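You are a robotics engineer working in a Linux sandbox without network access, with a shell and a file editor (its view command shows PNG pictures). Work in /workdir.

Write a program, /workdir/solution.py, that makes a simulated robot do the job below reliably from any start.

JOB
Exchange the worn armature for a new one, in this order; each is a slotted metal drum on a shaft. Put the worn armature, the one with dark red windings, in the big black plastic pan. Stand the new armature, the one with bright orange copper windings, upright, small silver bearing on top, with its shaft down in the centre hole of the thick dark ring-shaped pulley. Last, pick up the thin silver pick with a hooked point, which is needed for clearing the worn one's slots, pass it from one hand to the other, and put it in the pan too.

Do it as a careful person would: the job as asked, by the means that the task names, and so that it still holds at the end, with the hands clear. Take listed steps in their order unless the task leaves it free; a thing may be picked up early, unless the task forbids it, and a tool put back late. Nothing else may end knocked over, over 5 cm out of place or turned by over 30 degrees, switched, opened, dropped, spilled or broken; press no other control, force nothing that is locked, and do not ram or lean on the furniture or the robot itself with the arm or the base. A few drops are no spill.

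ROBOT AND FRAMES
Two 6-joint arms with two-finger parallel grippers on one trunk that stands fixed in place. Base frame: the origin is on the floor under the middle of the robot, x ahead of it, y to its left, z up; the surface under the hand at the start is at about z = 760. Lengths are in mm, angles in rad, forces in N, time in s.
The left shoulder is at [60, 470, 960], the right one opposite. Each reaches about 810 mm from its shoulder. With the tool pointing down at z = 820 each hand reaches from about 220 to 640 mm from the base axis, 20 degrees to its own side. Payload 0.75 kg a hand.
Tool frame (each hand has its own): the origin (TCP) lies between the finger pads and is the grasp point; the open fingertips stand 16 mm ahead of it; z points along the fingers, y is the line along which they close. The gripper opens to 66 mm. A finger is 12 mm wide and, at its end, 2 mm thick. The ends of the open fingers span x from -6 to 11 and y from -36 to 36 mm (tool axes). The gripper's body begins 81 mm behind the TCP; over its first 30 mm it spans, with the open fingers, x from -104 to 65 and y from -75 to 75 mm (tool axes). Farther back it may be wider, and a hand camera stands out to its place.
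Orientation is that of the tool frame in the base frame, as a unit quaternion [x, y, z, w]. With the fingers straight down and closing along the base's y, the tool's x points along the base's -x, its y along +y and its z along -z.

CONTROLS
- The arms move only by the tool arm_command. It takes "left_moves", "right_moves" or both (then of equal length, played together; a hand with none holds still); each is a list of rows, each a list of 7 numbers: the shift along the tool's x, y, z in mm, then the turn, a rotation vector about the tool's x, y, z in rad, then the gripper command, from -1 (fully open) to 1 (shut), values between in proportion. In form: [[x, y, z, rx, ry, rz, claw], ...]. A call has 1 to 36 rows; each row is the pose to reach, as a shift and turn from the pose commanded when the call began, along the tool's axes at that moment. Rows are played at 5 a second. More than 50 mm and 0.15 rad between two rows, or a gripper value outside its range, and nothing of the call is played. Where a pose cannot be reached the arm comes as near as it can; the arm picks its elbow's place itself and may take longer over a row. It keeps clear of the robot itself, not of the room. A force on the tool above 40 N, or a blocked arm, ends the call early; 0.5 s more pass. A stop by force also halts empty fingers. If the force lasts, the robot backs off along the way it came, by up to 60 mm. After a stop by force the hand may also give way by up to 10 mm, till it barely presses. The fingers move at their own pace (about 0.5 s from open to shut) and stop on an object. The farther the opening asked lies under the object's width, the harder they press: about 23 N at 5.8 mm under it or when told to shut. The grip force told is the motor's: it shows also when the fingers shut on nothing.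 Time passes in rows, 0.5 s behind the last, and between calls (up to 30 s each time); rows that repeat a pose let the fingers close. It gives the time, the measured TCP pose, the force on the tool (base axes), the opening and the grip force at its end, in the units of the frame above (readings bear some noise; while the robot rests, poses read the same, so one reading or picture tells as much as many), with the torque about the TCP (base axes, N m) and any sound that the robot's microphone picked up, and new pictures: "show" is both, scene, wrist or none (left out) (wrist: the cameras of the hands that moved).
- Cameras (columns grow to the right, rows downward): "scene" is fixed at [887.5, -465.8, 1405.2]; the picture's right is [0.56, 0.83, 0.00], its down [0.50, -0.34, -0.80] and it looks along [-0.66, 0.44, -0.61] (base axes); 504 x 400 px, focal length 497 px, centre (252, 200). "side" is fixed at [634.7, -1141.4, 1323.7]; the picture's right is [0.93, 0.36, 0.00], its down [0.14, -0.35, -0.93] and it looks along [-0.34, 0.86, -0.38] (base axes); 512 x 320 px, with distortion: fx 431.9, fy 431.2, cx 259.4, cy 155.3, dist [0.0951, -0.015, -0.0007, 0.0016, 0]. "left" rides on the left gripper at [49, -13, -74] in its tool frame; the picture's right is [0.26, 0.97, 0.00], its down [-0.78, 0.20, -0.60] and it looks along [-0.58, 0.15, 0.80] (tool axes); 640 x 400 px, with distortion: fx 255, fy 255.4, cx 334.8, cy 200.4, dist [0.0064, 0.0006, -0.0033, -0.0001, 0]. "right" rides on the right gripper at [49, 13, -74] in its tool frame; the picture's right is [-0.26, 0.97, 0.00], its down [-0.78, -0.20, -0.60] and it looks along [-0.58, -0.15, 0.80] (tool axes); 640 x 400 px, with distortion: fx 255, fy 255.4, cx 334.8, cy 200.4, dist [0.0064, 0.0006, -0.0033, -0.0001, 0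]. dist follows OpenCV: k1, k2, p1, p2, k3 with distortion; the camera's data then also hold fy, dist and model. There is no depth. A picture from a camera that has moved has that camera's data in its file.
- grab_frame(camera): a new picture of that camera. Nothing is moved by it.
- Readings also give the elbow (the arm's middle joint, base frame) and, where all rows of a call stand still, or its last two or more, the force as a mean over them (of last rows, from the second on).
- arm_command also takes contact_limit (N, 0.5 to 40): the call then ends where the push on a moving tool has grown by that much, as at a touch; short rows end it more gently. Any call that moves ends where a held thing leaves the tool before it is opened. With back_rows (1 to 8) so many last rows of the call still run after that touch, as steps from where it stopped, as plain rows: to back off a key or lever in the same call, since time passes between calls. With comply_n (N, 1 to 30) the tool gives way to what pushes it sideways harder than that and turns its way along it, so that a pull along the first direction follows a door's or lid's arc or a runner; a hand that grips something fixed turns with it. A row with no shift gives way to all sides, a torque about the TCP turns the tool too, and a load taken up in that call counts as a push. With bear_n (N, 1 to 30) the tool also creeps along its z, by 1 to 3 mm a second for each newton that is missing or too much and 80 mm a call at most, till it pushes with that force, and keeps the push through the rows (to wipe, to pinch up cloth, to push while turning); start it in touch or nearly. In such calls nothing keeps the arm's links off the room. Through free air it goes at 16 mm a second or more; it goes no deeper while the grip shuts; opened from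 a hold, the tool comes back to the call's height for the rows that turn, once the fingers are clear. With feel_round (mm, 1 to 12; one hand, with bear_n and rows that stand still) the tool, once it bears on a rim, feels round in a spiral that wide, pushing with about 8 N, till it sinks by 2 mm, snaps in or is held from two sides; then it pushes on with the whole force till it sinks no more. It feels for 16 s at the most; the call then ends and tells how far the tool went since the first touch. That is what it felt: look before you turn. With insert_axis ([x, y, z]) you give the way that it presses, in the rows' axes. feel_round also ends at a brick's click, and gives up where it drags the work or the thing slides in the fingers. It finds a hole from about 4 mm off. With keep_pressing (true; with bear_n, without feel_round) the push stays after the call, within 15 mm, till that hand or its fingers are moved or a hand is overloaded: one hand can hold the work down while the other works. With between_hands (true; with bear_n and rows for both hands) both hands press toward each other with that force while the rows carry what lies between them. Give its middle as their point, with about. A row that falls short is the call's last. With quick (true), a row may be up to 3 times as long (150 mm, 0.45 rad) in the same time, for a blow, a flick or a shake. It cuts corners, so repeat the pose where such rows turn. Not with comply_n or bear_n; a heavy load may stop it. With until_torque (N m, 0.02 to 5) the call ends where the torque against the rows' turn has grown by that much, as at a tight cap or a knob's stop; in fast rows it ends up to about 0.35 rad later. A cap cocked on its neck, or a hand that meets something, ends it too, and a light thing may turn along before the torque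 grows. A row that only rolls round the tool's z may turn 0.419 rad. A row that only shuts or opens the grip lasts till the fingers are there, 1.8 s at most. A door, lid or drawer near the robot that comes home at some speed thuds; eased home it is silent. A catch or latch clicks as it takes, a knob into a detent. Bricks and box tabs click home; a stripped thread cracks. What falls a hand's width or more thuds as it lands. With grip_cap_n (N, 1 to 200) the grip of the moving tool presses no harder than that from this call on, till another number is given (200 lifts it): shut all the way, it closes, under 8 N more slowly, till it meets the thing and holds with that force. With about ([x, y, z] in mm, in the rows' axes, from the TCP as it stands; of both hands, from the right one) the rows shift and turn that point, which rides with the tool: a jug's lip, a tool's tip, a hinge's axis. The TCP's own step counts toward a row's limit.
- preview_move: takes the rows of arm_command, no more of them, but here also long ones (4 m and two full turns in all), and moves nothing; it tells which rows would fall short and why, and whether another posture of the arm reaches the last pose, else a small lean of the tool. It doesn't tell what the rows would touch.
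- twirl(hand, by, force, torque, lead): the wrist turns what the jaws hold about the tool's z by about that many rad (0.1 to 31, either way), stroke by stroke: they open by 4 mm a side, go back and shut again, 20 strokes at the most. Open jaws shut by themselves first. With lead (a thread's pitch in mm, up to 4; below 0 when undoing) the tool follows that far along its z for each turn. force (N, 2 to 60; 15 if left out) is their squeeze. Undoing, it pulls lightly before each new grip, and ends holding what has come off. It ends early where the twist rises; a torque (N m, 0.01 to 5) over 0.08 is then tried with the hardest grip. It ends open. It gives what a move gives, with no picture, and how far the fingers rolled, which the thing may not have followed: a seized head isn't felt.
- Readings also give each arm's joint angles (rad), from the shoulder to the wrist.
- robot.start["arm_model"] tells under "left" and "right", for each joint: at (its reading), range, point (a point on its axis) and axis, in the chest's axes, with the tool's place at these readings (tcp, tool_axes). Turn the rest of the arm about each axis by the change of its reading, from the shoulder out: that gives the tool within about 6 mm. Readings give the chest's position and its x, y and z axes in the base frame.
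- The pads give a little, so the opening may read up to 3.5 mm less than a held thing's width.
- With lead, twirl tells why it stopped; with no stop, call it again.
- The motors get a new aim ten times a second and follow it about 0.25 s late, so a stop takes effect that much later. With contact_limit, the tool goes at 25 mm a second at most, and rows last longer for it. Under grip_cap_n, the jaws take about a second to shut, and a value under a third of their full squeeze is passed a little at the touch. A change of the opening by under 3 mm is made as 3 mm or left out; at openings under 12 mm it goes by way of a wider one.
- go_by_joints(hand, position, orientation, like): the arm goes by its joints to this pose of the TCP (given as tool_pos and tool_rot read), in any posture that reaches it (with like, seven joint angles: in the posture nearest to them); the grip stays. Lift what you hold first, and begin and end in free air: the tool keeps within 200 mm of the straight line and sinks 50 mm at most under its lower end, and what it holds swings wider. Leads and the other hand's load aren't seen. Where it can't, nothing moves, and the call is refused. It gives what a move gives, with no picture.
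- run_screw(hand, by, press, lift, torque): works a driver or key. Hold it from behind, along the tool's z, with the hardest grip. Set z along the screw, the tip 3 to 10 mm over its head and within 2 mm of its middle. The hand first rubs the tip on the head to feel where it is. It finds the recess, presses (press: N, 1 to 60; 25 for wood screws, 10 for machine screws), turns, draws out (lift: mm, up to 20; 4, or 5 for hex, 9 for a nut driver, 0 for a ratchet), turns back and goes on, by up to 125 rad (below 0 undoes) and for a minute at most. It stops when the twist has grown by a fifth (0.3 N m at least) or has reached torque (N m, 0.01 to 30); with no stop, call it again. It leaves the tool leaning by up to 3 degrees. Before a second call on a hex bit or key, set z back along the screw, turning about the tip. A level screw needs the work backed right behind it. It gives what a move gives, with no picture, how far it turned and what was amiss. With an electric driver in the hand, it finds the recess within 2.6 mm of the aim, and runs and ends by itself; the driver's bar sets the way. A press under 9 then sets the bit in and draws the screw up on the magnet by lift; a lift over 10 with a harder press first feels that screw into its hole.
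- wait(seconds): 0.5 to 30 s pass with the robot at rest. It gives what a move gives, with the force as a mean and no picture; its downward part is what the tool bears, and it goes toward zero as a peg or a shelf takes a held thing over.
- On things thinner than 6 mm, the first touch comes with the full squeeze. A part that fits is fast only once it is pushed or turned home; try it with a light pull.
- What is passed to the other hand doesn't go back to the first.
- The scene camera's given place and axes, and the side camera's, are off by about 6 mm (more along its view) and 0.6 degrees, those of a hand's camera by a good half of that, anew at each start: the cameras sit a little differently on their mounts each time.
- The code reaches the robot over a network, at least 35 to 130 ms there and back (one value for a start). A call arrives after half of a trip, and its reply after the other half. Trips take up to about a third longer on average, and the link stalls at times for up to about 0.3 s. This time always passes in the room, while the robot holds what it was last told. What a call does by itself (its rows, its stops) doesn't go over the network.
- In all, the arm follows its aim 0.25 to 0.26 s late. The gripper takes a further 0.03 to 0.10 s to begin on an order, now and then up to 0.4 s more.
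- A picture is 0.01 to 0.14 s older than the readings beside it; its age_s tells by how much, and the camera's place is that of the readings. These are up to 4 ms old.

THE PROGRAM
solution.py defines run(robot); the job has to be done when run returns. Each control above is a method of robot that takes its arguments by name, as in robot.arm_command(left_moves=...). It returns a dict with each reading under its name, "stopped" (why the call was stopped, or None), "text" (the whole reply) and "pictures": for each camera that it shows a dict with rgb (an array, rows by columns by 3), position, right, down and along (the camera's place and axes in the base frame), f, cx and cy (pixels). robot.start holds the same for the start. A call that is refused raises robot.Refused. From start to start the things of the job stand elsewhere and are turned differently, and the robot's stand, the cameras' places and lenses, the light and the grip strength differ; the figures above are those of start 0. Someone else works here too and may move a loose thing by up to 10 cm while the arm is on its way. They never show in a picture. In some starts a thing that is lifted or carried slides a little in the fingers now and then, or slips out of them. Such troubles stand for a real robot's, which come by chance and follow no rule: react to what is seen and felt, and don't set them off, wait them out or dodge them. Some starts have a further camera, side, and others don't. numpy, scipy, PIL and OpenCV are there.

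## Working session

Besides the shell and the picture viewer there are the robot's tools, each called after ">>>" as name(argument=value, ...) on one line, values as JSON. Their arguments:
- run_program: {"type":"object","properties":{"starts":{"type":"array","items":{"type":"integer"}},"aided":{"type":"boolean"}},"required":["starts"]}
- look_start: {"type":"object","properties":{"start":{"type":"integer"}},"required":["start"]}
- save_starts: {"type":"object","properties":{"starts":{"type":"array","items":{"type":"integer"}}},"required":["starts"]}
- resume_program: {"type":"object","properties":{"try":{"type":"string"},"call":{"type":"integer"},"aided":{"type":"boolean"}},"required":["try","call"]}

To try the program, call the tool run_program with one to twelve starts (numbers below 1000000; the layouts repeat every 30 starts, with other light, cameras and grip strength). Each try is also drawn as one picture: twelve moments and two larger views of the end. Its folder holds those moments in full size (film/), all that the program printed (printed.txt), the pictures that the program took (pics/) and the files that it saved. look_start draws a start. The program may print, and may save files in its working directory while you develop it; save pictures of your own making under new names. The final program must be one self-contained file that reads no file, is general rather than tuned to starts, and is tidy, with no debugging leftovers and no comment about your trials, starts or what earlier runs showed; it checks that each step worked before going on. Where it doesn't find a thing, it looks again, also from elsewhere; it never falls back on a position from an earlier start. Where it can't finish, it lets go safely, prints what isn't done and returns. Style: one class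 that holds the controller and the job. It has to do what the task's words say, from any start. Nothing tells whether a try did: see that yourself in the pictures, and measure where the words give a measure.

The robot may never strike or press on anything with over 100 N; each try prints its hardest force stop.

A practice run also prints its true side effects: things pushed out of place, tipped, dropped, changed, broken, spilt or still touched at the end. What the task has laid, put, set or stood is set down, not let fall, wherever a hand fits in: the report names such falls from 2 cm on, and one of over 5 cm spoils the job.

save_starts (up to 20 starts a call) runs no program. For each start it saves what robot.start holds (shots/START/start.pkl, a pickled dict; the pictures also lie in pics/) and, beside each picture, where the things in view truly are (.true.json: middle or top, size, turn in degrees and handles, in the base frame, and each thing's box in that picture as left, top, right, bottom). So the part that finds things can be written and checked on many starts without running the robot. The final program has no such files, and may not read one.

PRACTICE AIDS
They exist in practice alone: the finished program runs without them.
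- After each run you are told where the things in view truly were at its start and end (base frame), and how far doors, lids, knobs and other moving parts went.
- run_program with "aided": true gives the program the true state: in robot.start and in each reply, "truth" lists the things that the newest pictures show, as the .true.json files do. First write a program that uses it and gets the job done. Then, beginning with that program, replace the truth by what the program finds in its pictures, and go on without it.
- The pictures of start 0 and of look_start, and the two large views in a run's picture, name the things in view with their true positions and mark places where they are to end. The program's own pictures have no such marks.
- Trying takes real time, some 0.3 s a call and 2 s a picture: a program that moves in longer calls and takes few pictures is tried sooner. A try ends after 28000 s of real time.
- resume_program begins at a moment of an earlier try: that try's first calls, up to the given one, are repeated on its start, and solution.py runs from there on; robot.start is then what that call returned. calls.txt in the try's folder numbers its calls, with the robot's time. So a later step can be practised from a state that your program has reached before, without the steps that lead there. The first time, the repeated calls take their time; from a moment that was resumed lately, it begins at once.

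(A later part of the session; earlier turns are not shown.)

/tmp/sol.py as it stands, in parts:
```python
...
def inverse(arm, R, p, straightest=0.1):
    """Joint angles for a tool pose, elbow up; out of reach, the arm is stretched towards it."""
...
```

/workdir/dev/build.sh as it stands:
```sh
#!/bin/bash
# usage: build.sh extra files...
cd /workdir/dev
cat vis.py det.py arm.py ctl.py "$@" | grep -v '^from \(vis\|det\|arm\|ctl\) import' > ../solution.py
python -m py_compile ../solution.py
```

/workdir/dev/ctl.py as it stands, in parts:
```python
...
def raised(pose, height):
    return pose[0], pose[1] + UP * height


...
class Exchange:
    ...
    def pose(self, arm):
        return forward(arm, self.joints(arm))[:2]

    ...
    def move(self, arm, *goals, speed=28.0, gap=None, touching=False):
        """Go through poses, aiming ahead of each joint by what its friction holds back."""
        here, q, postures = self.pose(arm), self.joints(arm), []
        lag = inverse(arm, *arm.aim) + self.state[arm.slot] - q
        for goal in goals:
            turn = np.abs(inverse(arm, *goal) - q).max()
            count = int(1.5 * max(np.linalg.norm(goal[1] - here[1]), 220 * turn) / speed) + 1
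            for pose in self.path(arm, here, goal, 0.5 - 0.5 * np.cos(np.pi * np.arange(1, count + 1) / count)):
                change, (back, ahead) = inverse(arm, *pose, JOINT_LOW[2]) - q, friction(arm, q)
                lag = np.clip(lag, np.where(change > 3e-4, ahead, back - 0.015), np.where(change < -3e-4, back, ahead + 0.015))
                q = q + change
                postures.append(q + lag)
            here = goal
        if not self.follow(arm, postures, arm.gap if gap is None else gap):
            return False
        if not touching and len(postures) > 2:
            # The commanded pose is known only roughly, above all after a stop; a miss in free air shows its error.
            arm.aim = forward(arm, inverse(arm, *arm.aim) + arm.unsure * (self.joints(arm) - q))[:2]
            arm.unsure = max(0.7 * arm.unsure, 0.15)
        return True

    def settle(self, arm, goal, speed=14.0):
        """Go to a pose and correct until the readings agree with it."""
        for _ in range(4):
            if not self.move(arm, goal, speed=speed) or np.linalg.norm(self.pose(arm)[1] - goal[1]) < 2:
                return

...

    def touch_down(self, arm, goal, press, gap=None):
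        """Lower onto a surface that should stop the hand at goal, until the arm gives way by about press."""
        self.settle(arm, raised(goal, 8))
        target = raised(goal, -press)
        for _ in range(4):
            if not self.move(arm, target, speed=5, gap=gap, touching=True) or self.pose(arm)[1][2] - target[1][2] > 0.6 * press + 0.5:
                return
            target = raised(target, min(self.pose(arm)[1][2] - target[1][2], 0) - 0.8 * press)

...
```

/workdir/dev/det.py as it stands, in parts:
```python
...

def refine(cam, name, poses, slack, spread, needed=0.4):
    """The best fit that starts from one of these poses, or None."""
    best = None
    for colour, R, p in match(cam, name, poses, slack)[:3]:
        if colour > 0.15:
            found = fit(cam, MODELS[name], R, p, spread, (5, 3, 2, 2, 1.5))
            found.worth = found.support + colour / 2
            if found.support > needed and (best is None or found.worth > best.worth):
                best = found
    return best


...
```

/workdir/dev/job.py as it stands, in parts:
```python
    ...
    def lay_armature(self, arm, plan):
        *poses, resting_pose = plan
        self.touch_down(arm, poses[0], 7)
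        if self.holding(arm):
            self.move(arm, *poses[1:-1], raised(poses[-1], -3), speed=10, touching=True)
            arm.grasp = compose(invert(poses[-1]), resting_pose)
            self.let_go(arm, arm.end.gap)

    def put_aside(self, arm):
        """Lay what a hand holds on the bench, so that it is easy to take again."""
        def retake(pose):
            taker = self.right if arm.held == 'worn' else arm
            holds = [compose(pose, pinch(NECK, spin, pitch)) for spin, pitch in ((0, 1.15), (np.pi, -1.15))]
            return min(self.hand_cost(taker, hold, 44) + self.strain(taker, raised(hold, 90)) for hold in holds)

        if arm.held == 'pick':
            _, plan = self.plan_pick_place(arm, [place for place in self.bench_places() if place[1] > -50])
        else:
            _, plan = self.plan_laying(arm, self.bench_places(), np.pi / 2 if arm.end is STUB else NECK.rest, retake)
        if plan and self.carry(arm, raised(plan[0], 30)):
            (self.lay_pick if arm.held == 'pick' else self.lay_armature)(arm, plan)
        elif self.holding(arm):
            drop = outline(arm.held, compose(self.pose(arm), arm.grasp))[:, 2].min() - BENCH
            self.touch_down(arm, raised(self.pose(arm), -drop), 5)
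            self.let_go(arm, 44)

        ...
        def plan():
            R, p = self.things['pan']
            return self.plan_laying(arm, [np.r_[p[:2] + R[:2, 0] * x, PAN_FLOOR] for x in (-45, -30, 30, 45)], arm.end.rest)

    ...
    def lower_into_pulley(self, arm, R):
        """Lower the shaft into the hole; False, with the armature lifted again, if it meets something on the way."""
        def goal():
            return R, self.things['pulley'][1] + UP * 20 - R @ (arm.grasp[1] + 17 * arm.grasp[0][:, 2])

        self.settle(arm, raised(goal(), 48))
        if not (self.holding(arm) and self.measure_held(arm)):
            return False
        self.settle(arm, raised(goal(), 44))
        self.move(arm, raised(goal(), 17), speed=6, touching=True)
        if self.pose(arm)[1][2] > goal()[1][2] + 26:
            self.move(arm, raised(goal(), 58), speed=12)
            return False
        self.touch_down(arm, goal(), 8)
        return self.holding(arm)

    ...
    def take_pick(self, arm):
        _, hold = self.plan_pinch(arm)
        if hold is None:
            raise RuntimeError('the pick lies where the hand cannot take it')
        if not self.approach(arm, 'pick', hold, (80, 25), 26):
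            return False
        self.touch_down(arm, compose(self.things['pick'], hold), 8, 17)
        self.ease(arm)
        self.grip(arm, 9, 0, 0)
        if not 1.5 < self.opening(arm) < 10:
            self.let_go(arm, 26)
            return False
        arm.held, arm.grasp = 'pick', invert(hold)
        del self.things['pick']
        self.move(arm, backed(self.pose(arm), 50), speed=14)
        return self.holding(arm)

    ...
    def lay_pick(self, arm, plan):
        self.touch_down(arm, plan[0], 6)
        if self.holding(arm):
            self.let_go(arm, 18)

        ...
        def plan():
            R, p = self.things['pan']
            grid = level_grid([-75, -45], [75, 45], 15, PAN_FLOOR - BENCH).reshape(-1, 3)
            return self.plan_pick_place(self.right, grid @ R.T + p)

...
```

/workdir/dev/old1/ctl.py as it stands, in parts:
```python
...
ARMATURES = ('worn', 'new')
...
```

View /workdir/view/a.png

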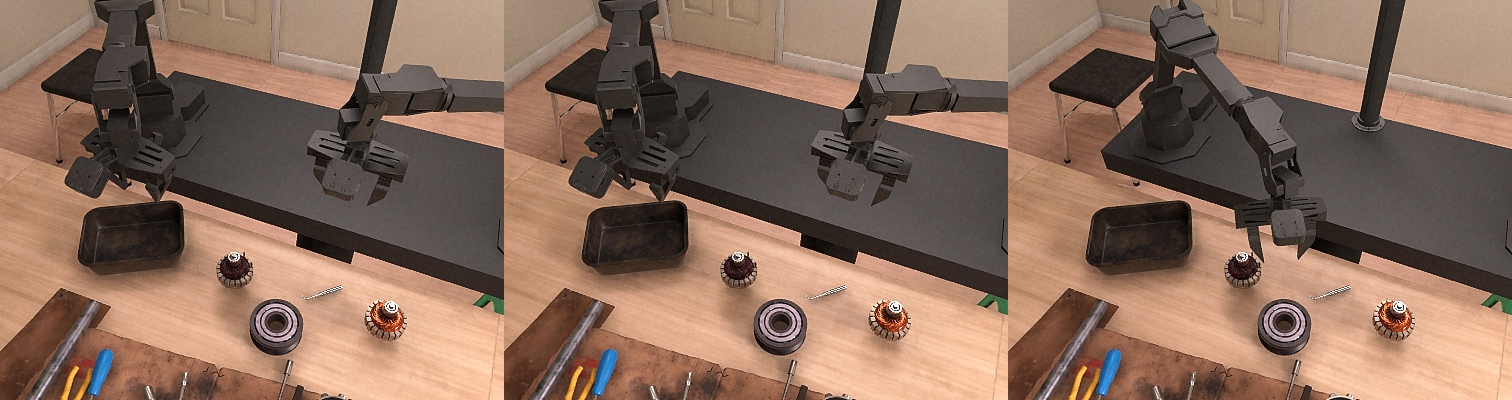

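```bash
cd /workdir/dev; python - <<'E'
def sub(f,a,b):
    s=open(f).read(); assert s.count(a)==1,(f,a,s.count(a)); open(f,'w').write(s.replace(a,b))
sub('det.py',"def refine(cam, name, poses, slack, spread, needed=0.4):","def refine(cam, name, poses, slack, spread):")
sub('det.py','''    best = None
    for colour, R, p in match''','''    best, needed = None, 0.33 if name == 'pan' else 0.4
    for colour, R, p in match''')
sub('ctl.py','''    def touch_down(self, arm, goal, press, gap=None):
        """Lower onto a surface that should stop the hand at goal, until the arm gives way by about press."""
        self.settle(arm, raised(goal, 8))
''','''    def touch_down(self, arm, goal, give, gap=None):
        """Lower onto a surface that should stop the hand at goal, until the shoulder gives way by about this angle."""
        self.settle(arm, raised(goal, 8))
        press = give * np.linalg.norm((goal[1] - arm.shoulder)[:2])
''')
sub('ctl.py','''        lag = inverse(arm, *arm.aim) + self.state[arm.slot] - q
        for goal in goals:
''','''        lag = inverse(arm, *arm.aim) + self.state[arm.slot] - q
        # A loaded arm at full stretch needs nearly all its strength to rise, so it is spared small lifts.
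        spared = arm.held in ARMATURES and q[2] < 1.05 and all(inverse(arm, *goal)[1] > q[1] - 0.022 for goal in goals)
        for goal in goals:
''')
sub('ctl.py','''                lag = np.clip(lag, np.where(''','''                if spared:
                    change[1] = max(change[1], 0)
                lag = np.clip(lag, np.where(''')
sub('job.py',"self.touch_down(arm, poses[0], 7)","self.touch_down(arm, poses[0], 0.02)")
sub('job.py',"self.touch_down(arm, raised(self.pose(arm), -drop), 5)","self.touch_down(arm, raised(self.pose(arm), -drop), 0.012)")
sub('job.py',"self.touch_down(arm, goal(), 8)","self.touch_down(arm, goal(), 0.013)")
sub('job.py',"hold), 8, 17)","hold), 0.012, 17)")
sub('job.py',"self.touch_down(arm, plan[0], 6)","self.touch_down(arm, plan[0], 0.012)")
E
./build.sh job.py probe.py x_events.py; sed -n '/def move/,/def ease/p' ctl.py
```

```text
    def move(self, arm, *goals, speed=28.0, gap=None, touching=False):
        """Go through poses, aiming ahead of each joint by what its friction holds back."""
        here, q, postures = self.pose(arm), self.joints(arm), []
        lag = inverse(arm, *arm.aim) + self.state[arm.slot] - q
        # A loaded arm at full stretch needs nearly all its strength to rise, so it is spared small lifts.
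        spared = arm.held in ARMATURES and q[2] < 1.05 and all(inverse(arm, *goal)[1] > q[1] - 0.022 for goal in goals)
        for goal in goals:
            turn = np.abs(inverse(arm, *goal) - q).max()
            count = int(1.5 * max(np.linalg.norm(goal[1] - here[1]), 220 * turn) / speed) + 1
            for pose in self.path(arm, here, goal, 0.5 - 0.5 * np.cos(np.pi * np.arange(1, count + 1) / count)):
                change, (back, ahead) = inverse(arm, *pose, JOINT_LOW[2]) - q, friction(arm, q)
                if spared:
                    change[1] = max(change[1], 0)
                lag = np.clip(lag, np.where(change > 3e-4, ahead, back - 0.015), np.where(change < -3e-4, back, ahead + 0.015))
                q = q + change
                postures.append(q + lag)
            here = goal
        if not self.follow(arm, postures, arm.gap if gap is None else gap):
            return False
        if not touching and len(postures) > 2:
            # The commanded pose is known only roughly, above all after a stop; a miss in free air shows its error.
            arm.aim = forward(arm, inverse(arm, *arm.aim) + arm.unsure * (self.joints(arm) - q))[:2]
            arm.unsure = max(0.7 * arm.unsure, 0.15)
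        return True

    def settle(self, arm, goal, speed=14.0):
        """Go to a pose and correct until the readings agree with it."""
        for _ in range(4):
            if not self.move(arm, goal, speed=speed) or np.linalg.norm(self.pose(arm)[1] - goal[1]) < 2:
                return

    def ease(self, arm):
```

>>> run_program(starts=[81,83,86,65,62,78], aided=true)

```text
start 81: the program ran to its end; ended at 734 s after 378 calls; force stops 0; side effects: pulley was pushed out of place; hook pick was dropped, not set down; picture: runs/023_start81/film.png
truly, at the start (base frame, mm): armature middle [481.0, -170.0, 815.0], turned -82.0 degrees; drain pan middle [380.0, -351.0, 789.0], turned -16.0 degrees; new armature middle [373.0, 116.0, 815.0], turned 61.0 degrees; pulley bore top [470.0, -50.0, 763.0], turned -90.0 degrees; hook pick middle [315.0, -105.0, 764.0], turned -77.0 degrees; new armature bearing middle [373.0, 116.0, 859.0], turned to -0.0 degrees (shut 0.0, open 360.0); pulley middle [470.0, -50.0, 778.0], turned -90.0 degrees; pulley bearing middle [470.0, -50.0, 781.0], turned to -0.0 degrees (shut 0.0, open 360.0); scorched slot wedge middle [457.0, -145.0, 829.0], turned -82.0 degrees; armature bearing middle [481.0, -170.0, 859.0], turned to -0.0 degrees (shut 0.0, open 360.0); compressor shaft middle [626.0, 104.0, 878.0], turned to -0.0 degrees (shut 0.0, open 360.0); slot wedge middle [451.0, -154.0, 814.0], turned -82.0 degrees; socket wrench middle [584.0, 0.0, 768.0], turned 4.0 degrees; compressor middle [630.0, 111.0, 820.0], turned -90.0 degrees; cold chisel middle [679.0, 33.0, 770.0], turned 1.0 degrees; 8 mm spanner middle [711.0, -26.0, 767.0], turned 147.0 degrees
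truly, at the end (base frame, mm): armature middle [396.0, -354.0, 801.0], turned -100.0 degrees; drain pan middle [380.0, -351.0, 789.0], turned -16.0 degrees; new armature middle [413.0, -84.0, 818.0], turned -4.0 degrees; slot wedge middle [378.0, -366.0, 827.0], turned -100.0 degrees; slot wedge middle [384.0, -375.0, 825.0], turned -100.0 degrees; slot wedge middle [374.0, -356.0, 827.0], turned -100.0 degrees; slot wedge middle [372.0, -346.0, 825.0], turned -100.0 degrees; armature bearing middle [429.0, -341.0, 827.0], turned to 0.0 degrees (shut 0.0, open 360.0); scorched slot wedge middle [397.0, -317.0, 805.0], turned -100.0 degrees; new armature bearing middle [413.0, -84.0, 862.0], turned to 52.3 degrees (shut 0.0, open 360.0); pulley middle [412.0, -81.0, 778.0], turned -89.0 degrees
truly, parts that move: new armature bearing turns from 0 (shut) to 360 (open) degrees: -0 at the start, -0 to 52.4 on the way, 52.3 at the end; pulley bearing turns from 0 (shut) to 360 (open) degrees: -0 at the start, -0 to -0 on the way, -0 at the end; armature bearing turns from 0 (shut) to 360 (open) degrees: -0 at the start, -0 to -0 on the way, 0 at the end; compressor shaft turns from 0 (shut) to 360 (open) degrees: -0 at the start, -0 to -0 on the way, 0 at the end; long nose pliers handle turns from 0 (shut) to 32 (open) degrees: 0 at the start, 0 to 0 on the way, 0 at the end
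Stopped: the pick was not found. Not done: passing the pick from hand to hand and putting it in the pan.

start 83: the program ran to its end; ended at 528 s after 283 calls; force stops 0; side effects: none; picture: runs/023_start83/film.png
truly, at the start (base frame, mm): armature middle [483.0, -107.0, 815.0], turned -8.0 degrees; drain pan middle [445.0, -319.0, 789.0], turned -74.0 degrees; new armature middle [359.0, 193.0, 815.0], turned -82.0 degrees; pulley bore top [470.0, 50.0, 763.0], turned -90.0 degrees; hook pick middle [295.0, -71.0, 764.0], turned -101.0 degrees; new armature bearing middle [359.0, 193.0, 859.0], turned to 0.0 degrees (shut 0.0, open 360.0); armature bearing middle [483.0, -107.0, 859.0], turned to -0.0 degrees (shut 0.0, open 360.0); pulley middle [470.0, 50.0, 778.0], turned -90.0 degrees; pulley bearing middle [470.0, 50.0, 781.0], turned to -0.0 degrees (shut 0.0, open 360.0); compressor shaft middle [626.0, 204.0, 878.0], turned to -0.0 degrees (shut 0.0, open 360.0); socket wrench middle [584.0, 100.0, 768.0], turned 4.0 degrees; compressor middle [630.0, 211.0, 820.0], turned -90.0 degrees; cold chisel middle [679.0, 133.0, 770.0], turned 1.0 degrees; screwdriver middle [720.0, -201.0, 778.0], turned 17.0 degrees; extension bar middle [664.0, -56.0, 770.0], turned -164.0 degrees; 8 mm spanner middle [711.0, 74.0, 767.0], turned 147.0 degrees
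truly, at the end (base frame, mm): armature middle [432.0, -296.0, 801.0], turned 6.0 degrees; drain pan middle [445.0, -319.0, 789.0], turned -74.0 degrees; new armature middle [469.0, 53.0, 818.0], turned -148.0 degrees; pulley bore top [470.0, 50.0, 763.0], turned -90.0 degrees; hook pick middle [381.0, 43.0, 764.0], turned 123.0 degrees; scorched slot wedge middle [415.0, -300.0, 834.0], turned 6.0 degrees; slot wedge middle [405.0, -306.0, 820.0], turned 6.0 degrees; scorched slot wedge middle [400.0, -281.0, 813.0], turned 6.0 degrees; slot wedge middle [399.0, -287.0, 796.0], turned 6.0 degrees; slot wedge middle [404.0, -281.0, 788.0], turned 6.0 degrees; armature bearing middle [439.0, -261.0, 827.0], turned to -0.2 degrees (shut 0.0, open 360.0); compressor shaft middle [626.0, 204.0, 878.0], turned to -0.0 degrees (shut 0.0, open 360.0); compressor middle [630.0, 211.0, 820.0], turned -90.0 degrees; new armature bearing middle [469.0, 53.0, 862.0], turned to 15.6 degrees (shut 0.0, open 360.0)
truly, parts that move: new armature bearing turns from 0 (shut) to 360 (open) degrees: 0 at the start, 0 to 15.6 on the way, 15.6 at the end; armature bearing turns from 0 (shut) to 360 (open) degrees: -0 at the start, -0.2 to -0 on the way, -0.2 at the end; pulley bearing turns from 0 (shut) to 360 (open) degrees: -0 at the start, -0 to -0 on the way, -0 at the end; compressor shaft turns from 0 (shut) to 360 (open) degrees: -0 at the start, -0 to -0 on the way, -0 at the end; long nose pliers handle turns from 0 (shut) to 32 (open) degrees: 0 at the start, 0 to 0 on the way, 0 at the end
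Done.

start 86: the program ran to its end; ended at 438 s after 216 calls; force stops 2, the hardest at 40 N; side effects: none; picture: runs/023_start86/film.png
truly, at the start (base frame, mm): armature middle [482.0, -172.0, 815.0], turned 161.0 degrees; drain pan middle [385.0, -441.0, 789.0], turned -111.0 degrees; new armature middle [373.0, 55.0, 815.0], turned -4.0 degrees; pulley bore top [470.0, -50.0, 763.0], turned -90.0 degrees; hook pick middle [362.0, -105.0, 764.0], turned -75.0 degrees; new armature bearing middle [373.0, 55.0, 859.0], turned to -0.0 degrees (shut 0.0, open 360.0); armature bearing middle [482.0, -172.0, 859.0], turned to -0.0 degrees (shut 0.0, open 360.0); slot wedge middle [454.0, -192.0, 814.0], turned 161.0 degrees; pulley middle [470.0, -50.0, 778.0], turned -90.0 degrees; pulley bearing middle [470.0, -50.0, 781.0], turned to -0.0 degrees (shut 0.0, open 360.0); compressor shaft middle [626.0, 104.0, 878.0], turned to -0.0 degrees (shut 0.0, open 360.0); socket wrench middle [584.0, 0.0, 768.0], turned 4.0 degrees; screwdriver middle [720.0, -301.0, 778.0], turned 17.0 degrees; compressor middle [630.0, 111.0, 820.0], turned -90.0 degrees
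truly, at the end (base frame, mm): armature middle [401.0, -409.0, 801.0], turned 167.0 degrees; drain pan middle [385.0, -441.0, 789.0], turned -111.0 degrees; new armature middle [472.0, -50.0, 818.0], turned -34.0 degrees; hook pick middle [353.0, -475.0, 772.0], turned 147.0 degrees; slot wedge middle [382.0, -420.0, 827.0], turned 167.0 degrees; slot wedge middle [390.0, -428.0, 827.0], turned 167.0 degrees; slot wedge middle [376.0, -412.0, 825.0], turned 167.0 degrees; slot wedge middle [372.0, -403.0, 820.0], turned 167.0 degrees; armature bearing middle [425.0, -383.0, 827.0], turned to -6.5 degrees (shut 0.0, open 360.0); scorched slot wedge middle [437.0, -415.0, 797.0], turned 167.0 degrees; screwdriver middle [720.0, -301.0, 778.0], turned 17.0 degrees; new armature bearing middle [472.0, -50.0, 862.0], turned to 0.3 degrees (shut 0.0, open 360.0)
truly, parts that move: new armature bearing turns from 0 (shut) to 360 (open) degrees: -0 at the start, -0 to 0.3 on the way, 0.3 at the end; armature bearing turns from 0 (shut) to 360 (open) degrees: -0 at the start, -6.5 to 0.6 on the way, -6.5 at the end; pulley bearing turns from 0 (shut) to 360 (open) degrees: -0 at the start, -0 to -0 on the way, 0 at the end; compressor shaft turns from 0 (shut) to 360 (open) degrees: -0 at the start, -0 to -0 on the way, -0 at the end; long nose pliers handle turns from 0 (shut) to 32 (open) degrees: 0 at the start, 0 to 0 on the way, 0 at the end; puller tip slides from -50 (shut) to 20 (open) mm: -0 at the start, -0 to -0 on the way, -0 at the end
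Done.

start 65: the program ran to its end; ended at 722 s after 325 calls; force stops 11, the hardest at 40 N; side effects: pulley was pushed out of place; picture: runs/023_start65/film.png
truly, at the start (base frame, mm): armature middle [428.0, -242.0, 815.0], turned -179.0 degrees; drain pan middle [339.0, -415.0, 789.0], turned -153.0 degrees; new armature middle [414.0, 25.0, 815.0], turned -8.0 degrees; pulley bore top [420.0, -100.0, 763.0], turned -90.0 degrees; hook pick middle [291.0, -86.0, 764.0], turned 153.0 degrees; new armature bearing middle [414.0, 25.0, 859.0], turned to 0.0 degrees (shut 0.0, open 360.0); pulley middle [420.0, -100.0, 778.0], turned -90.0 degrees; pulley bearing middle [420.0, -100.0, 781.0], turned to -0.0 degrees (shut 0.0, open 360.0); armature bearing middle [428.0, -242.0, 859.0], turned to -0.0 degrees (shut 0.0, open 360.0); slot wedge middle [400.0, -222.0, 814.0], turned -179.0 degrees; slot wedge middle [395.0, -232.0, 814.0], turned -179.0 degrees; compressor shaft middle [576.0, 54.0, 878.0], turned to -0.0 degrees (shut 0.0, open 360.0); socket wrench middle [534.0, -50.0, 768.0], turned 4.0 degrees; compressor middle [580.0, 61.0, 820.0], turned -90.0 degrees; cold chisel middle [629.0, -16.0, 770.0], turned 1.0 degrees; screwdriver middle [670.0, -351.0, 778.0], turned 17.0 degrees
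truly, at the end (base frame, mm): armature middle [364.0, -397.0, 801.0], turned 139.0 degrees; drain pan middle [339.0, -415.0, 789.0], turned -153.0 degrees; new armature middle [357.0, -73.0, 818.0], turned 113.0 degrees; hook pick middle [327.0, 26.0, 767.0], turned -68.0 degrees; slot wedge middle [343.0, -402.0, 828.0], turned 139.0 degrees; slot wedge middle [344.0, -413.0, 825.0], turned 139.0 degrees; slot wedge middle [343.0, -392.0, 828.0], turned 139.0 degrees; armature bearing middle [399.0, -398.0, 827.0], turned to 0.6 degrees (shut 0.0, open 360.0); screwdriver middle [670.0, -351.0, 778.0], turned 17.0 degrees; new armature bearing middle [357.0, -73.0, 862.0], turned to -1.3 degrees (shut 0.0, open 360.0); pulley middle [354.0, -75.0, 778.0], turned -96.0 degrees; pulley bearing middle [354.0, -75.0, 781.0], turned to 0.0 degrees (shut 0.0, open 360.0); long nose pliers handle middle [682.0, -378.0, 770.0], turned to 0.0 degrees (shut 0.0, open 32.0); long nose pliers middle [695.0, -391.0, 770.0], turned 14.0 degrees; extension bar middle [614.0, -206.0, 770.0], turned -164.0 degrees; deep socket middle [642.0, -244.0, 773.0], turned -129.0 degrees
truly, parts that move: new armature bearing turns from 0 (shut) to 360 (open) degrees: 0 at the start, -9.7 to 0 on the way, -1.3 at the end; pulley bearing turns from 0 (shut) to 360 (open) degrees: -0 at the start, -0 to -0 on the way, 0 at the end; armature bearing turns from 0 (shut) to 360 (open) degrees: -0 at the start, -0 to 0.6 on the way, 0.6 at the end; compressor shaft turns from 0 (shut) to 360 (open) degrees: -0 at the start, -0 to -0 on the way, -0 at the end; puller tip slides from -50 (shut) to 20 (open) mm: -0 at the start, -0 to -0 on the way, -0 at the end; long nose pliers handle turns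 from 0 (shut) to 32 (open) degrees: 0 at the start, 0 to 0 on the way, 0 at the end
Stopped: it did not work in eight attempts. Not done: passing the pick from hand to hand and putting it in the pan.

start 62: the program ran to its end; ended at 331 s after 161 calls; force stops 0; side effects: pulley was pushed out of place; picture: runs/023_start62/film.png
truly, at the start (base frame, mm): armature middle [438.0, -172.0, 815.0], turned 28.0 degrees; drain pan middle [374.0, -364.0, 789.0], turned -12.0 degrees; new armature middle [337.0, 91.0, 815.0], turned 83.0 degrees; pulley bore top [470.0, -50.0, 763.0], turned -90.0 degrees; hook pick middle [331.0, -94.0, 764.0], turned -139.0 degrees; new armature bearing middle [337.0, 91.0, 859.0], turned to 0.0 degrees (shut 0.0, open 360.0); armature bearing middle [438.0, -172.0, 859.0], turned to -0.0 degrees (shut 0.0, open 360.0); scorched slot wedge middle [423.0, -203.0, 829.0], turned 28.0 degrees; scorched slot wedge middle [404.0, -178.0, 829.0], turned 28.0 degrees; pulley middle [470.0, -50.0, 778.0], turned -90.0 degrees; pulley bearing middle [470.0, -50.0, 781.0], turned to -0.0 degrees (shut 0.0, open 360.0); compressor shaft middle [626.0, 104.0, 878.0], turned to -0.0 degrees (shut 0.0, open 360.0); socket wrench middle [584.0, 0.0, 768.0], turned 4.0 degrees; compressor middle [630.0, 111.0, 820.0], turned -90.0 degrees
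truly, at the end (base frame, mm): armature middle [344.0, -367.0, 801.0], turned -19.0 degrees; drain pan middle [374.0, -364.0, 789.0], turned -12.0 degrees; new armature middle [452.0, -112.0, 818.0], turned 124.0 degrees; pulley bore top [457.0, -116.0, 763.0], turned -88.0 degrees; hook pick middle [372.0, 152.0, 764.0], turned -16.0 degrees; slot wedge middle [354.0, -392.0, 822.0], turned -19.0 degrees; slot wedge middle [360.0, -384.0, 826.0], turned -19.0 degrees; slot wedge middle [348.0, -398.0, 816.0], turned -19.0 degrees; slot wedge middle [364.0, -374.0, 828.0], turned -19.0 degrees; armature bearing middle [310.0, -356.0, 828.0], turned to 0.4 degrees (shut 0.0, open 360.0); scorched slot wedge middle [311.0, -378.0, 787.0], turned -19.0 degrees; new armature bearing middle [452.0, -112.0, 862.0], turned to -0.0 degrees (shut 0.0, open 360.0); pulley middle [457.0, -116.0, 778.0], turned -88.0 degrees; pulley bearing middle [457.0, -116.0, 781.0], turned to 0.0 degrees (shut 0.0, open 360.0)
truly, parts that move: new armature bearing turns from 0 (shut) to 360 (open) degrees: 0 at the start, 0 to 0 on the way, -0 at the end; armature bearing turns from 0 (shut) to 360 (open) degrees: -0 at the start, -0 to 0.4 on the way, 0.4 at the end; pulley bearing turns from 0 (shut) to 360 (open) degrees: -0 at the start, -0 to -0 on the way, 0 at the end; compressor shaft turns from 0 (shut) to 360 (open) degrees: -0 at the start, -0 to -0 on the way, -0 at the end; long nose pliers handle turns from 0 (shut) to 32 (open) degrees: 0 at the start, 0 to 0 on the way, 0 at the end; puller tip slides from -50 (shut) to 20 (open) mm: -0 at the start, -0 to -0 on the way, -0 at the end
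Stopped: the pick lies where the hand cannot take it. Not done: passing the pick from hand to hand and putting it in the pan.

start 78: the program ran to its end; ended at 390 s after 196 calls; force stops 0; side effects: none; picture: runs/023_start78/film.png
truly, at the start (base frame, mm): armature middle [355.0, -118.0, 815.0], turned -46.0 degrees; drain pan middle [351.0, -369.0, 789.0], turned -59.0 degrees; new armature middle [344.0, 191.0, 815.0], turned -70.0 degrees; pulley bore top [420.0, 0.0, 763.0], turned -90.0 degrees; hook pick middle [302.0, 59.0, 764.0], turned 134.0 degrees; new armature bearing middle [344.0, 191.0, 859.0], turned to -0.0 degrees (shut 0.0, open 360.0); armature bearing middle [355.0, -118.0, 859.0], turned to -0.0 degrees (shut 0.0, open 360.0); scorched slot wedge middle [340.0, -87.0, 829.0], turned -46.0 degrees; slot wedge middle [350.0, -84.0, 814.0], turned -46.0 degrees; slot wedge middle [361.0, -84.0, 814.0], turned -46.0 degrees; pulley middle [420.0, 0.0, 778.0], turned -90.0 degrees; pulley bearing middle [420.0, 0.0, 781.0], turned to -0.0 degrees (shut 0.0, open 360.0); slot wedge middle [331.0, -93.0, 814.0], turned -46.0 degrees; scorched slot wedge middle [321.0, -112.0, 829.0], turned -46.0 degrees; compressor shaft middle [576.0, 154.0, 878.0], turned to -0.0 degrees (shut 0.0, open 360.0); socket wrench middle [534.0, 50.0, 768.0], turned 4.0 degrees
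truly, at the end (base frame, mm): armature middle [307.0, -361.0, 801.0], turned -24.0 degrees; drain pan middle [351.0, -369.0, 789.0], turned -59.0 degrees; new armature middle [422.0, -2.0, 818.0], turned -61.0 degrees; hook pick middle [390.0, -362.0, 768.0], turned -100.0 degrees; slot wedge middle [311.0, -383.0, 827.0], turned -24.0 degrees; slot wedge middle [320.0, -378.0, 828.0], turned -24.0 degrees; slot wedge middle [301.0, -387.0, 823.0], turned -24.0 degrees; slot wedge middle [328.0, -371.0, 826.0], turned -24.0 degrees; slot wedge middle [292.0, -388.0, 817.0], turned -24.0 degrees; armature bearing middle [286.0, -332.0, 828.0], turned to 0.0 degrees (shut 0.0, open 360.0); slot wedge middle [335.0, -341.0, 800.0], turned -24.0 degrees; slot wedge middle [329.0, -337.0, 791.0], turned -24.0 degrees; compressor shaft middle [576.0, 154.0, 878.0], turned to -0.0 degrees (shut 0.0, open 360.0); screwdriver middle [670.0, -251.0, 778.0], turned 17.0 degrees; compressor middle [580.0, 161.0, 820.0], turned -90.0 degrees
truly, parts that move: new armature bearing turns from 0 (shut) to 360 (open) degrees: -0 at the start, -12.2 to -0 on the way, -12.2 at the end; armature bearing turns from 0 (shut) to 360 (open) degrees: -0 at the start, -0 to -0 on the way, 0 at the end; pulley bearing turns from 0 (shut) to 360 (open) degrees: -0 at the start, -0 to -0 on the way, 0 at the end; compressor shaft turns from 0 (shut) to 360 (open) degrees: -0 at the start, -0 to -0 on the way, -0 at the end; long nose pliers handle turns from 0 (shut) to 32 (open) degrees: 0 at the start, 0 to 0 on the way, 0 at the end; puller tip slides from -50 (shut) to 20 (open) mm: -0 at the start, -0 to -0 on the way, -0 at the end
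Done.
```

```bash
cd /workdir/runs; p(){ awk '/>> bin_pick/{f=1} f' $1/trace.txt | sed 's/ off \[.*//; s/  */ /g' | grep -v '>> \(touch\|let\|carry\|locate\|bin_\)\| move \|<< carry\|grip . \[ \?[0-9]* \(26\|30\|18\)\|\[20 20\]\|\[0 0\]' | cut -c1-120; }; p 023_start83; echo; p 023_start62
```

```text
[145 t242] spot#46 l pick True [297.5 -87.8 763.5] tilt 0 az -100 (0.71) true [295 -71 764] tilt 0 yaw -101.0
[145 t242] >> take_pick left
[147 t250] spot#47 l pick True [296.7 -87.9 763.5] tilt 0 az -99 (f0.74) true [295 -71 764] tilt 0 yaw -101.0
[150 t253] spot#48 l pick True [297.3 -87.3 763.5] tilt 0 az -97 (f0.65) true [295 -71 764] tilt 0 yaw -101.0
[155 t260] grip l [9 0 0] F [-6 13 0] gap 7.70 32.90 
[156 t262] << take_pick True
[156 t262] >> pass_pick left right
[160 t278] EVENT left loses pick
[163 t281] OFFER#49 [-14. 0. -0.8] [ 0. -4.7 -0.2] s0.51 True
[169 t289] grip r [18 9 0 0] F [-12 -12 -1] gap 0.00 25.80 
[173 t299] << pass_pick False
[175 t303] spot#50 l pick False [408.2 11.6 760. ] tilt 0 az 0 (0.00) (0.04) true [ 457 -135 764] tilt 180 yaw -48.0
[175 t303] >> overview pick
[178 t307] spot#51 l pick True [ 487.4 -144.9 763.5] tilt 0 az -46 (0.72) true [ 457 -135 764] tilt 180 yaw -48.0
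[181 t319] spot#52 r pick True [ 478.7 -142.1 763.5] tilt 0 az -47 (0.82) true [ 457 -135 764] tilt 180 yaw -48.0
[181 t319] >> take_pick right
[183 t327] spot#53 r pick True [ 473.7 -142.2 763.5] tilt 0 az -50 (f0.78) true [ 457 -135 764] tilt 180 yaw -48.0
[185 t329] spot#54 r pick True [ 475. -143.7 763.5] tilt 0 az -49 (f0.67) true [ 457 -135 764] tilt 180 yaw -48.0
[189 t335] grip r [9 0 0] F [2 4 0] gap 7.70 32.80 
[190 t337] << take_pick True
[190 t337] >> put_aside right
[191 t342] >> lay_pick right
[201 t364] spot#55 l pick False [432.7 -49.3 780.3] tilt 47 az -105 (0.46) (0.46) true [446 -47 764] tilt 0 yaw -109.0
[201 t364] >> overview pick
[204 t368] spot#56 l pick False [418.3 -58.7 763.5] tilt 0 az -108 (0.31) (0.29) true [446 -47 764] tilt 0 yaw -109.0
[206 t373] spot#57 l pick True [444.8 -60.6 763.5] tilt 0 az -108 (0.58) true [446 -47 764] tilt 0 yaw -109.0
[206 t373] >> take_pick left
[208 t378] spot#58 l pick True [444. -61.4 763.5] tilt 0 az -109 (f0.49) true [446 -47 764] tilt 0 yaw -109.0
[212 t382] spot#59 l pick True [445.3 -65. 763.5] tilt 0 az -106 (f0.35) true [446 -47 764] tilt 0 yaw -109.0
[218 t390] grip l [9 0 0] F [ 2 -5 0] gap 5.90 32.80 
[219 t390] STOP arm_command stopped in row 3 (left hand): the held thing left the tool; the commanded pose is now the me
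[219 t391] << take_pick False
[221 t397] spot#60 l pick False [433.7 -73.6 760. ] tilt 0 az 0 (0.37) (0.39) true [454 -49 764] tilt 0 yaw -105.0
[221 t397] >> overview pick
[224 t401] spot#61 l pick False [427.8 -63.3 763.5] tilt 0 az -103 (0.29) (0.29) true [454 -49 764] tilt 0 yaw -105.0
[226 t407] spot#62 l pick True [454.1 -64.1 763.5] tilt 0 az -103 (0.60) true [454 -49 764] tilt 0 yaw -105.0
[226 t407] >> take_pick left
[228 t411] spot#63 l pick True [454. -66.3 763.5] tilt 0 az -99 (f0.47) true [454 -49 764] tilt 0 yaw -105.0
[230 t413] spot#64 l pick False [454. -66.3 763.5] tilt 0 az -99 (f0.25) true [454 -49 764] tilt 0 yaw -105.0
[234 t419] grip l [9 0 0] F [ 3 -4 0] gap 0.00 4.30 
[237 t423] << take_pick False
[239 t428] spot#65 l pick True [459.2 -65.6 763.5] tilt 0 az -91 (0.48) true [455 -49 764] tilt 0 yaw -96.0
[239 t428] >> take_pick left
[241 t434] spot#66 l pick True [458.4 -67.1 763.5] tilt 0 az -91 (f0.45) true [455 -49 764] tilt 0 yaw -96.0
[243 t436] spot#67 l pick False [458.4 -67.1 763.5] tilt 0 az -91 (f0.27) true [455 -49 764] tilt 0 yaw -96.0
[247 t447] grip l [9 0 0] F [ 7 -10 0] gap 8.00 15.80 
[248 t449] << take_pick True
[248 t449] >> pass_pick left right
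[256 t469] OFFER#68 [10.5 2.1 -3.9] [0. 5.3 0.1] s0.56 True
[262 t477] grip r [18 9 0 0] F [-4 -8 1] gap 6.50 33.30 
[266 t488] << pass_pick True
[266 t488] EVENT right loses pick
[269 t492] >> bring_over right pan
[273 t506] spot#69 r worn True [ 438.2 -289.3 802. ] tilt 53 az 77 (s0.50 w0.69) (s0.61 w0.81) true [ 432 -296 801] tilt
[275 t510] spot#70 r worn True [ 437.7 -288.9 802.3] tilt 53 az 78 (s0.63 w0.85) true [ 432 -296 801] tilt 53 yaw 6.0
[275 t510] pick_binned#71 True (s0.63 w0.85) (0.46) true [381 43 764] tilt 180 yaw 123.0
[275 t510] >> worn_binned
[277 t512] spot#72 r pan True [ 450.2 -313.3 815. ] tilt 0 az 104 (s0.74 w1.13) true [ 445 -319 789] tilt 0 yaw -74.0
[279 t515] spot#73 r worn True [ 437.9 -289.7 801.5] tilt 54 az 78 (s0.67 w0.92) true [ 432 -296 801] tilt 53 yaw 6.0
[279 t515] << worn_binned yes
[279 t515] >> new_seated
[282 t523] spot#74 l new True [477.6 58.9 817.3] tilt 0 az 0 (s0.56 w0.81) true [469 53 818] tilt 0 yaw -148.0
[282 t523] << new_seated yes

[86 t159] spot#29 l pick True [ 321.3 -100.7 763.5] tilt 0 az -136 (0.77) true [331 -94 764] tilt 0 yaw -139.0
[86 t159] >> take_pick left
[88 t166] spot#30 l pick True [ 322.6 -100.8 763.5] tilt 0 az -136 (f0.81) true [331 -94 764] tilt 0 yaw -139.0
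[91 t169] spot#31 l pick True [323.9 -98.8 763.5] tilt 0 az -136 (f0.73) true [331 -94 764] tilt 0 yaw -139.0
[95 t179] grip l [9 0 0] F [-1 3 0] gap 8.20 14.70 
[96 t181] << take_pick True
[96 t181] >> pass_pick left right
[100 t197] EVENT left loses pick
[103 t199] OFFER#32 [0. 0. 0.] [0. 0. 0.] s0.25 False
[107 t204] grip r [18 9 0 0] F [ -9 -10 1] gap 0.00 24.90 
[111 t215] << pass_pick False
[113 t219] spot#33 l pick True [477.5 48.5 763.5] tilt 0 az -174 (0.75) true [492 42 768] tilt 90 yaw -176.0
[113 t219] >> take_pick left
[115 t227] spot#34 l pick True [477.4 48.4 763.5] tilt 0 az -172 (f0.59) true [492 42 768] tilt 90 yaw -176.0
[118 t230] spot#35 l pick True [478. 49.7 763.5] tilt 0 az -172 (f0.47) true [492 42 768] tilt 90 yaw -176.0
[122 t236] grip l [9 0 0] F [-7 10 0] gap 7.80 31.70 
[123 t238] << take_pick True
[123 t238] >> pass_pick left right
[129 t256] OFFER#36 [-8.1 1.3 -1.1] [ 0.1 -3. -1.1] s0.56 True
[133 t262] grip r [18 9 0 0] F [-2 -2 -2] gap 6.20 31.90 
[137 t271] << pass_pick True
[137 t271] EVENT right loses pick
[140 t275] >> bring_over right pan
[143 t287] spot#37 r worn True [ 355.3 -367.4 797.2] tilt 49 az 164 (-) true [ 344 -367 801] tilt 53 yaw -19.0
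[145 t290] spot#38 r worn True [ 357.5 -365.3 798.9] tilt 56 az 165 (s0.47 w0.73) (s0.49 w0.76) (-) (-) (-) true [ 344 -
[147 t296] spot#39 r worn True [ 357. -366.1 799.9] tilt 55 az 165 (s0.59 w0.87) true [ 344 -367 801] tilt 53 yaw -19.0
[147 t296] pick_binned#40 False (s0.59 w0.87) (0.00) true [372 152 764] tilt 0 yaw -16.0
[149 t300] spot#41 r pick False [ 443.5 -365. 760. ] tilt 0 az 0 (-0.18) (0.14) true [372 152 764] tilt 0 yaw -16.0
[149 t300] >> overview pick
[152 t307] spot#42 r pick False [389.9 134.3 763.5] tilt 0 az -15 (0.38) (0.38) true [372 152 764] tilt 0 yaw -16.0
[154 t312] spot#43 r pick False [389.9 134.3 763.5] tilt 0 az -15 (0.45) (0.45) true [372 152 764] tilt 0 yaw -16.0
[156 t317] spot#44 r pick False None None (0.12) true [372 152 764] tilt 0 yaw -16.0
[158 t320] spot#45 r pick True [401.2 163.2 763.5] tilt 0 az -14 (0.52) true [372 152 764] tilt 0 yaw -16.0
[160 t323] spot#46 r pick False [401.2 163.2 763.5] tilt 0 az -14 (0.37) (0.38) true [372 152 764] tilt 0 yaw -16.0
[160 t323] >> take_pick right
```

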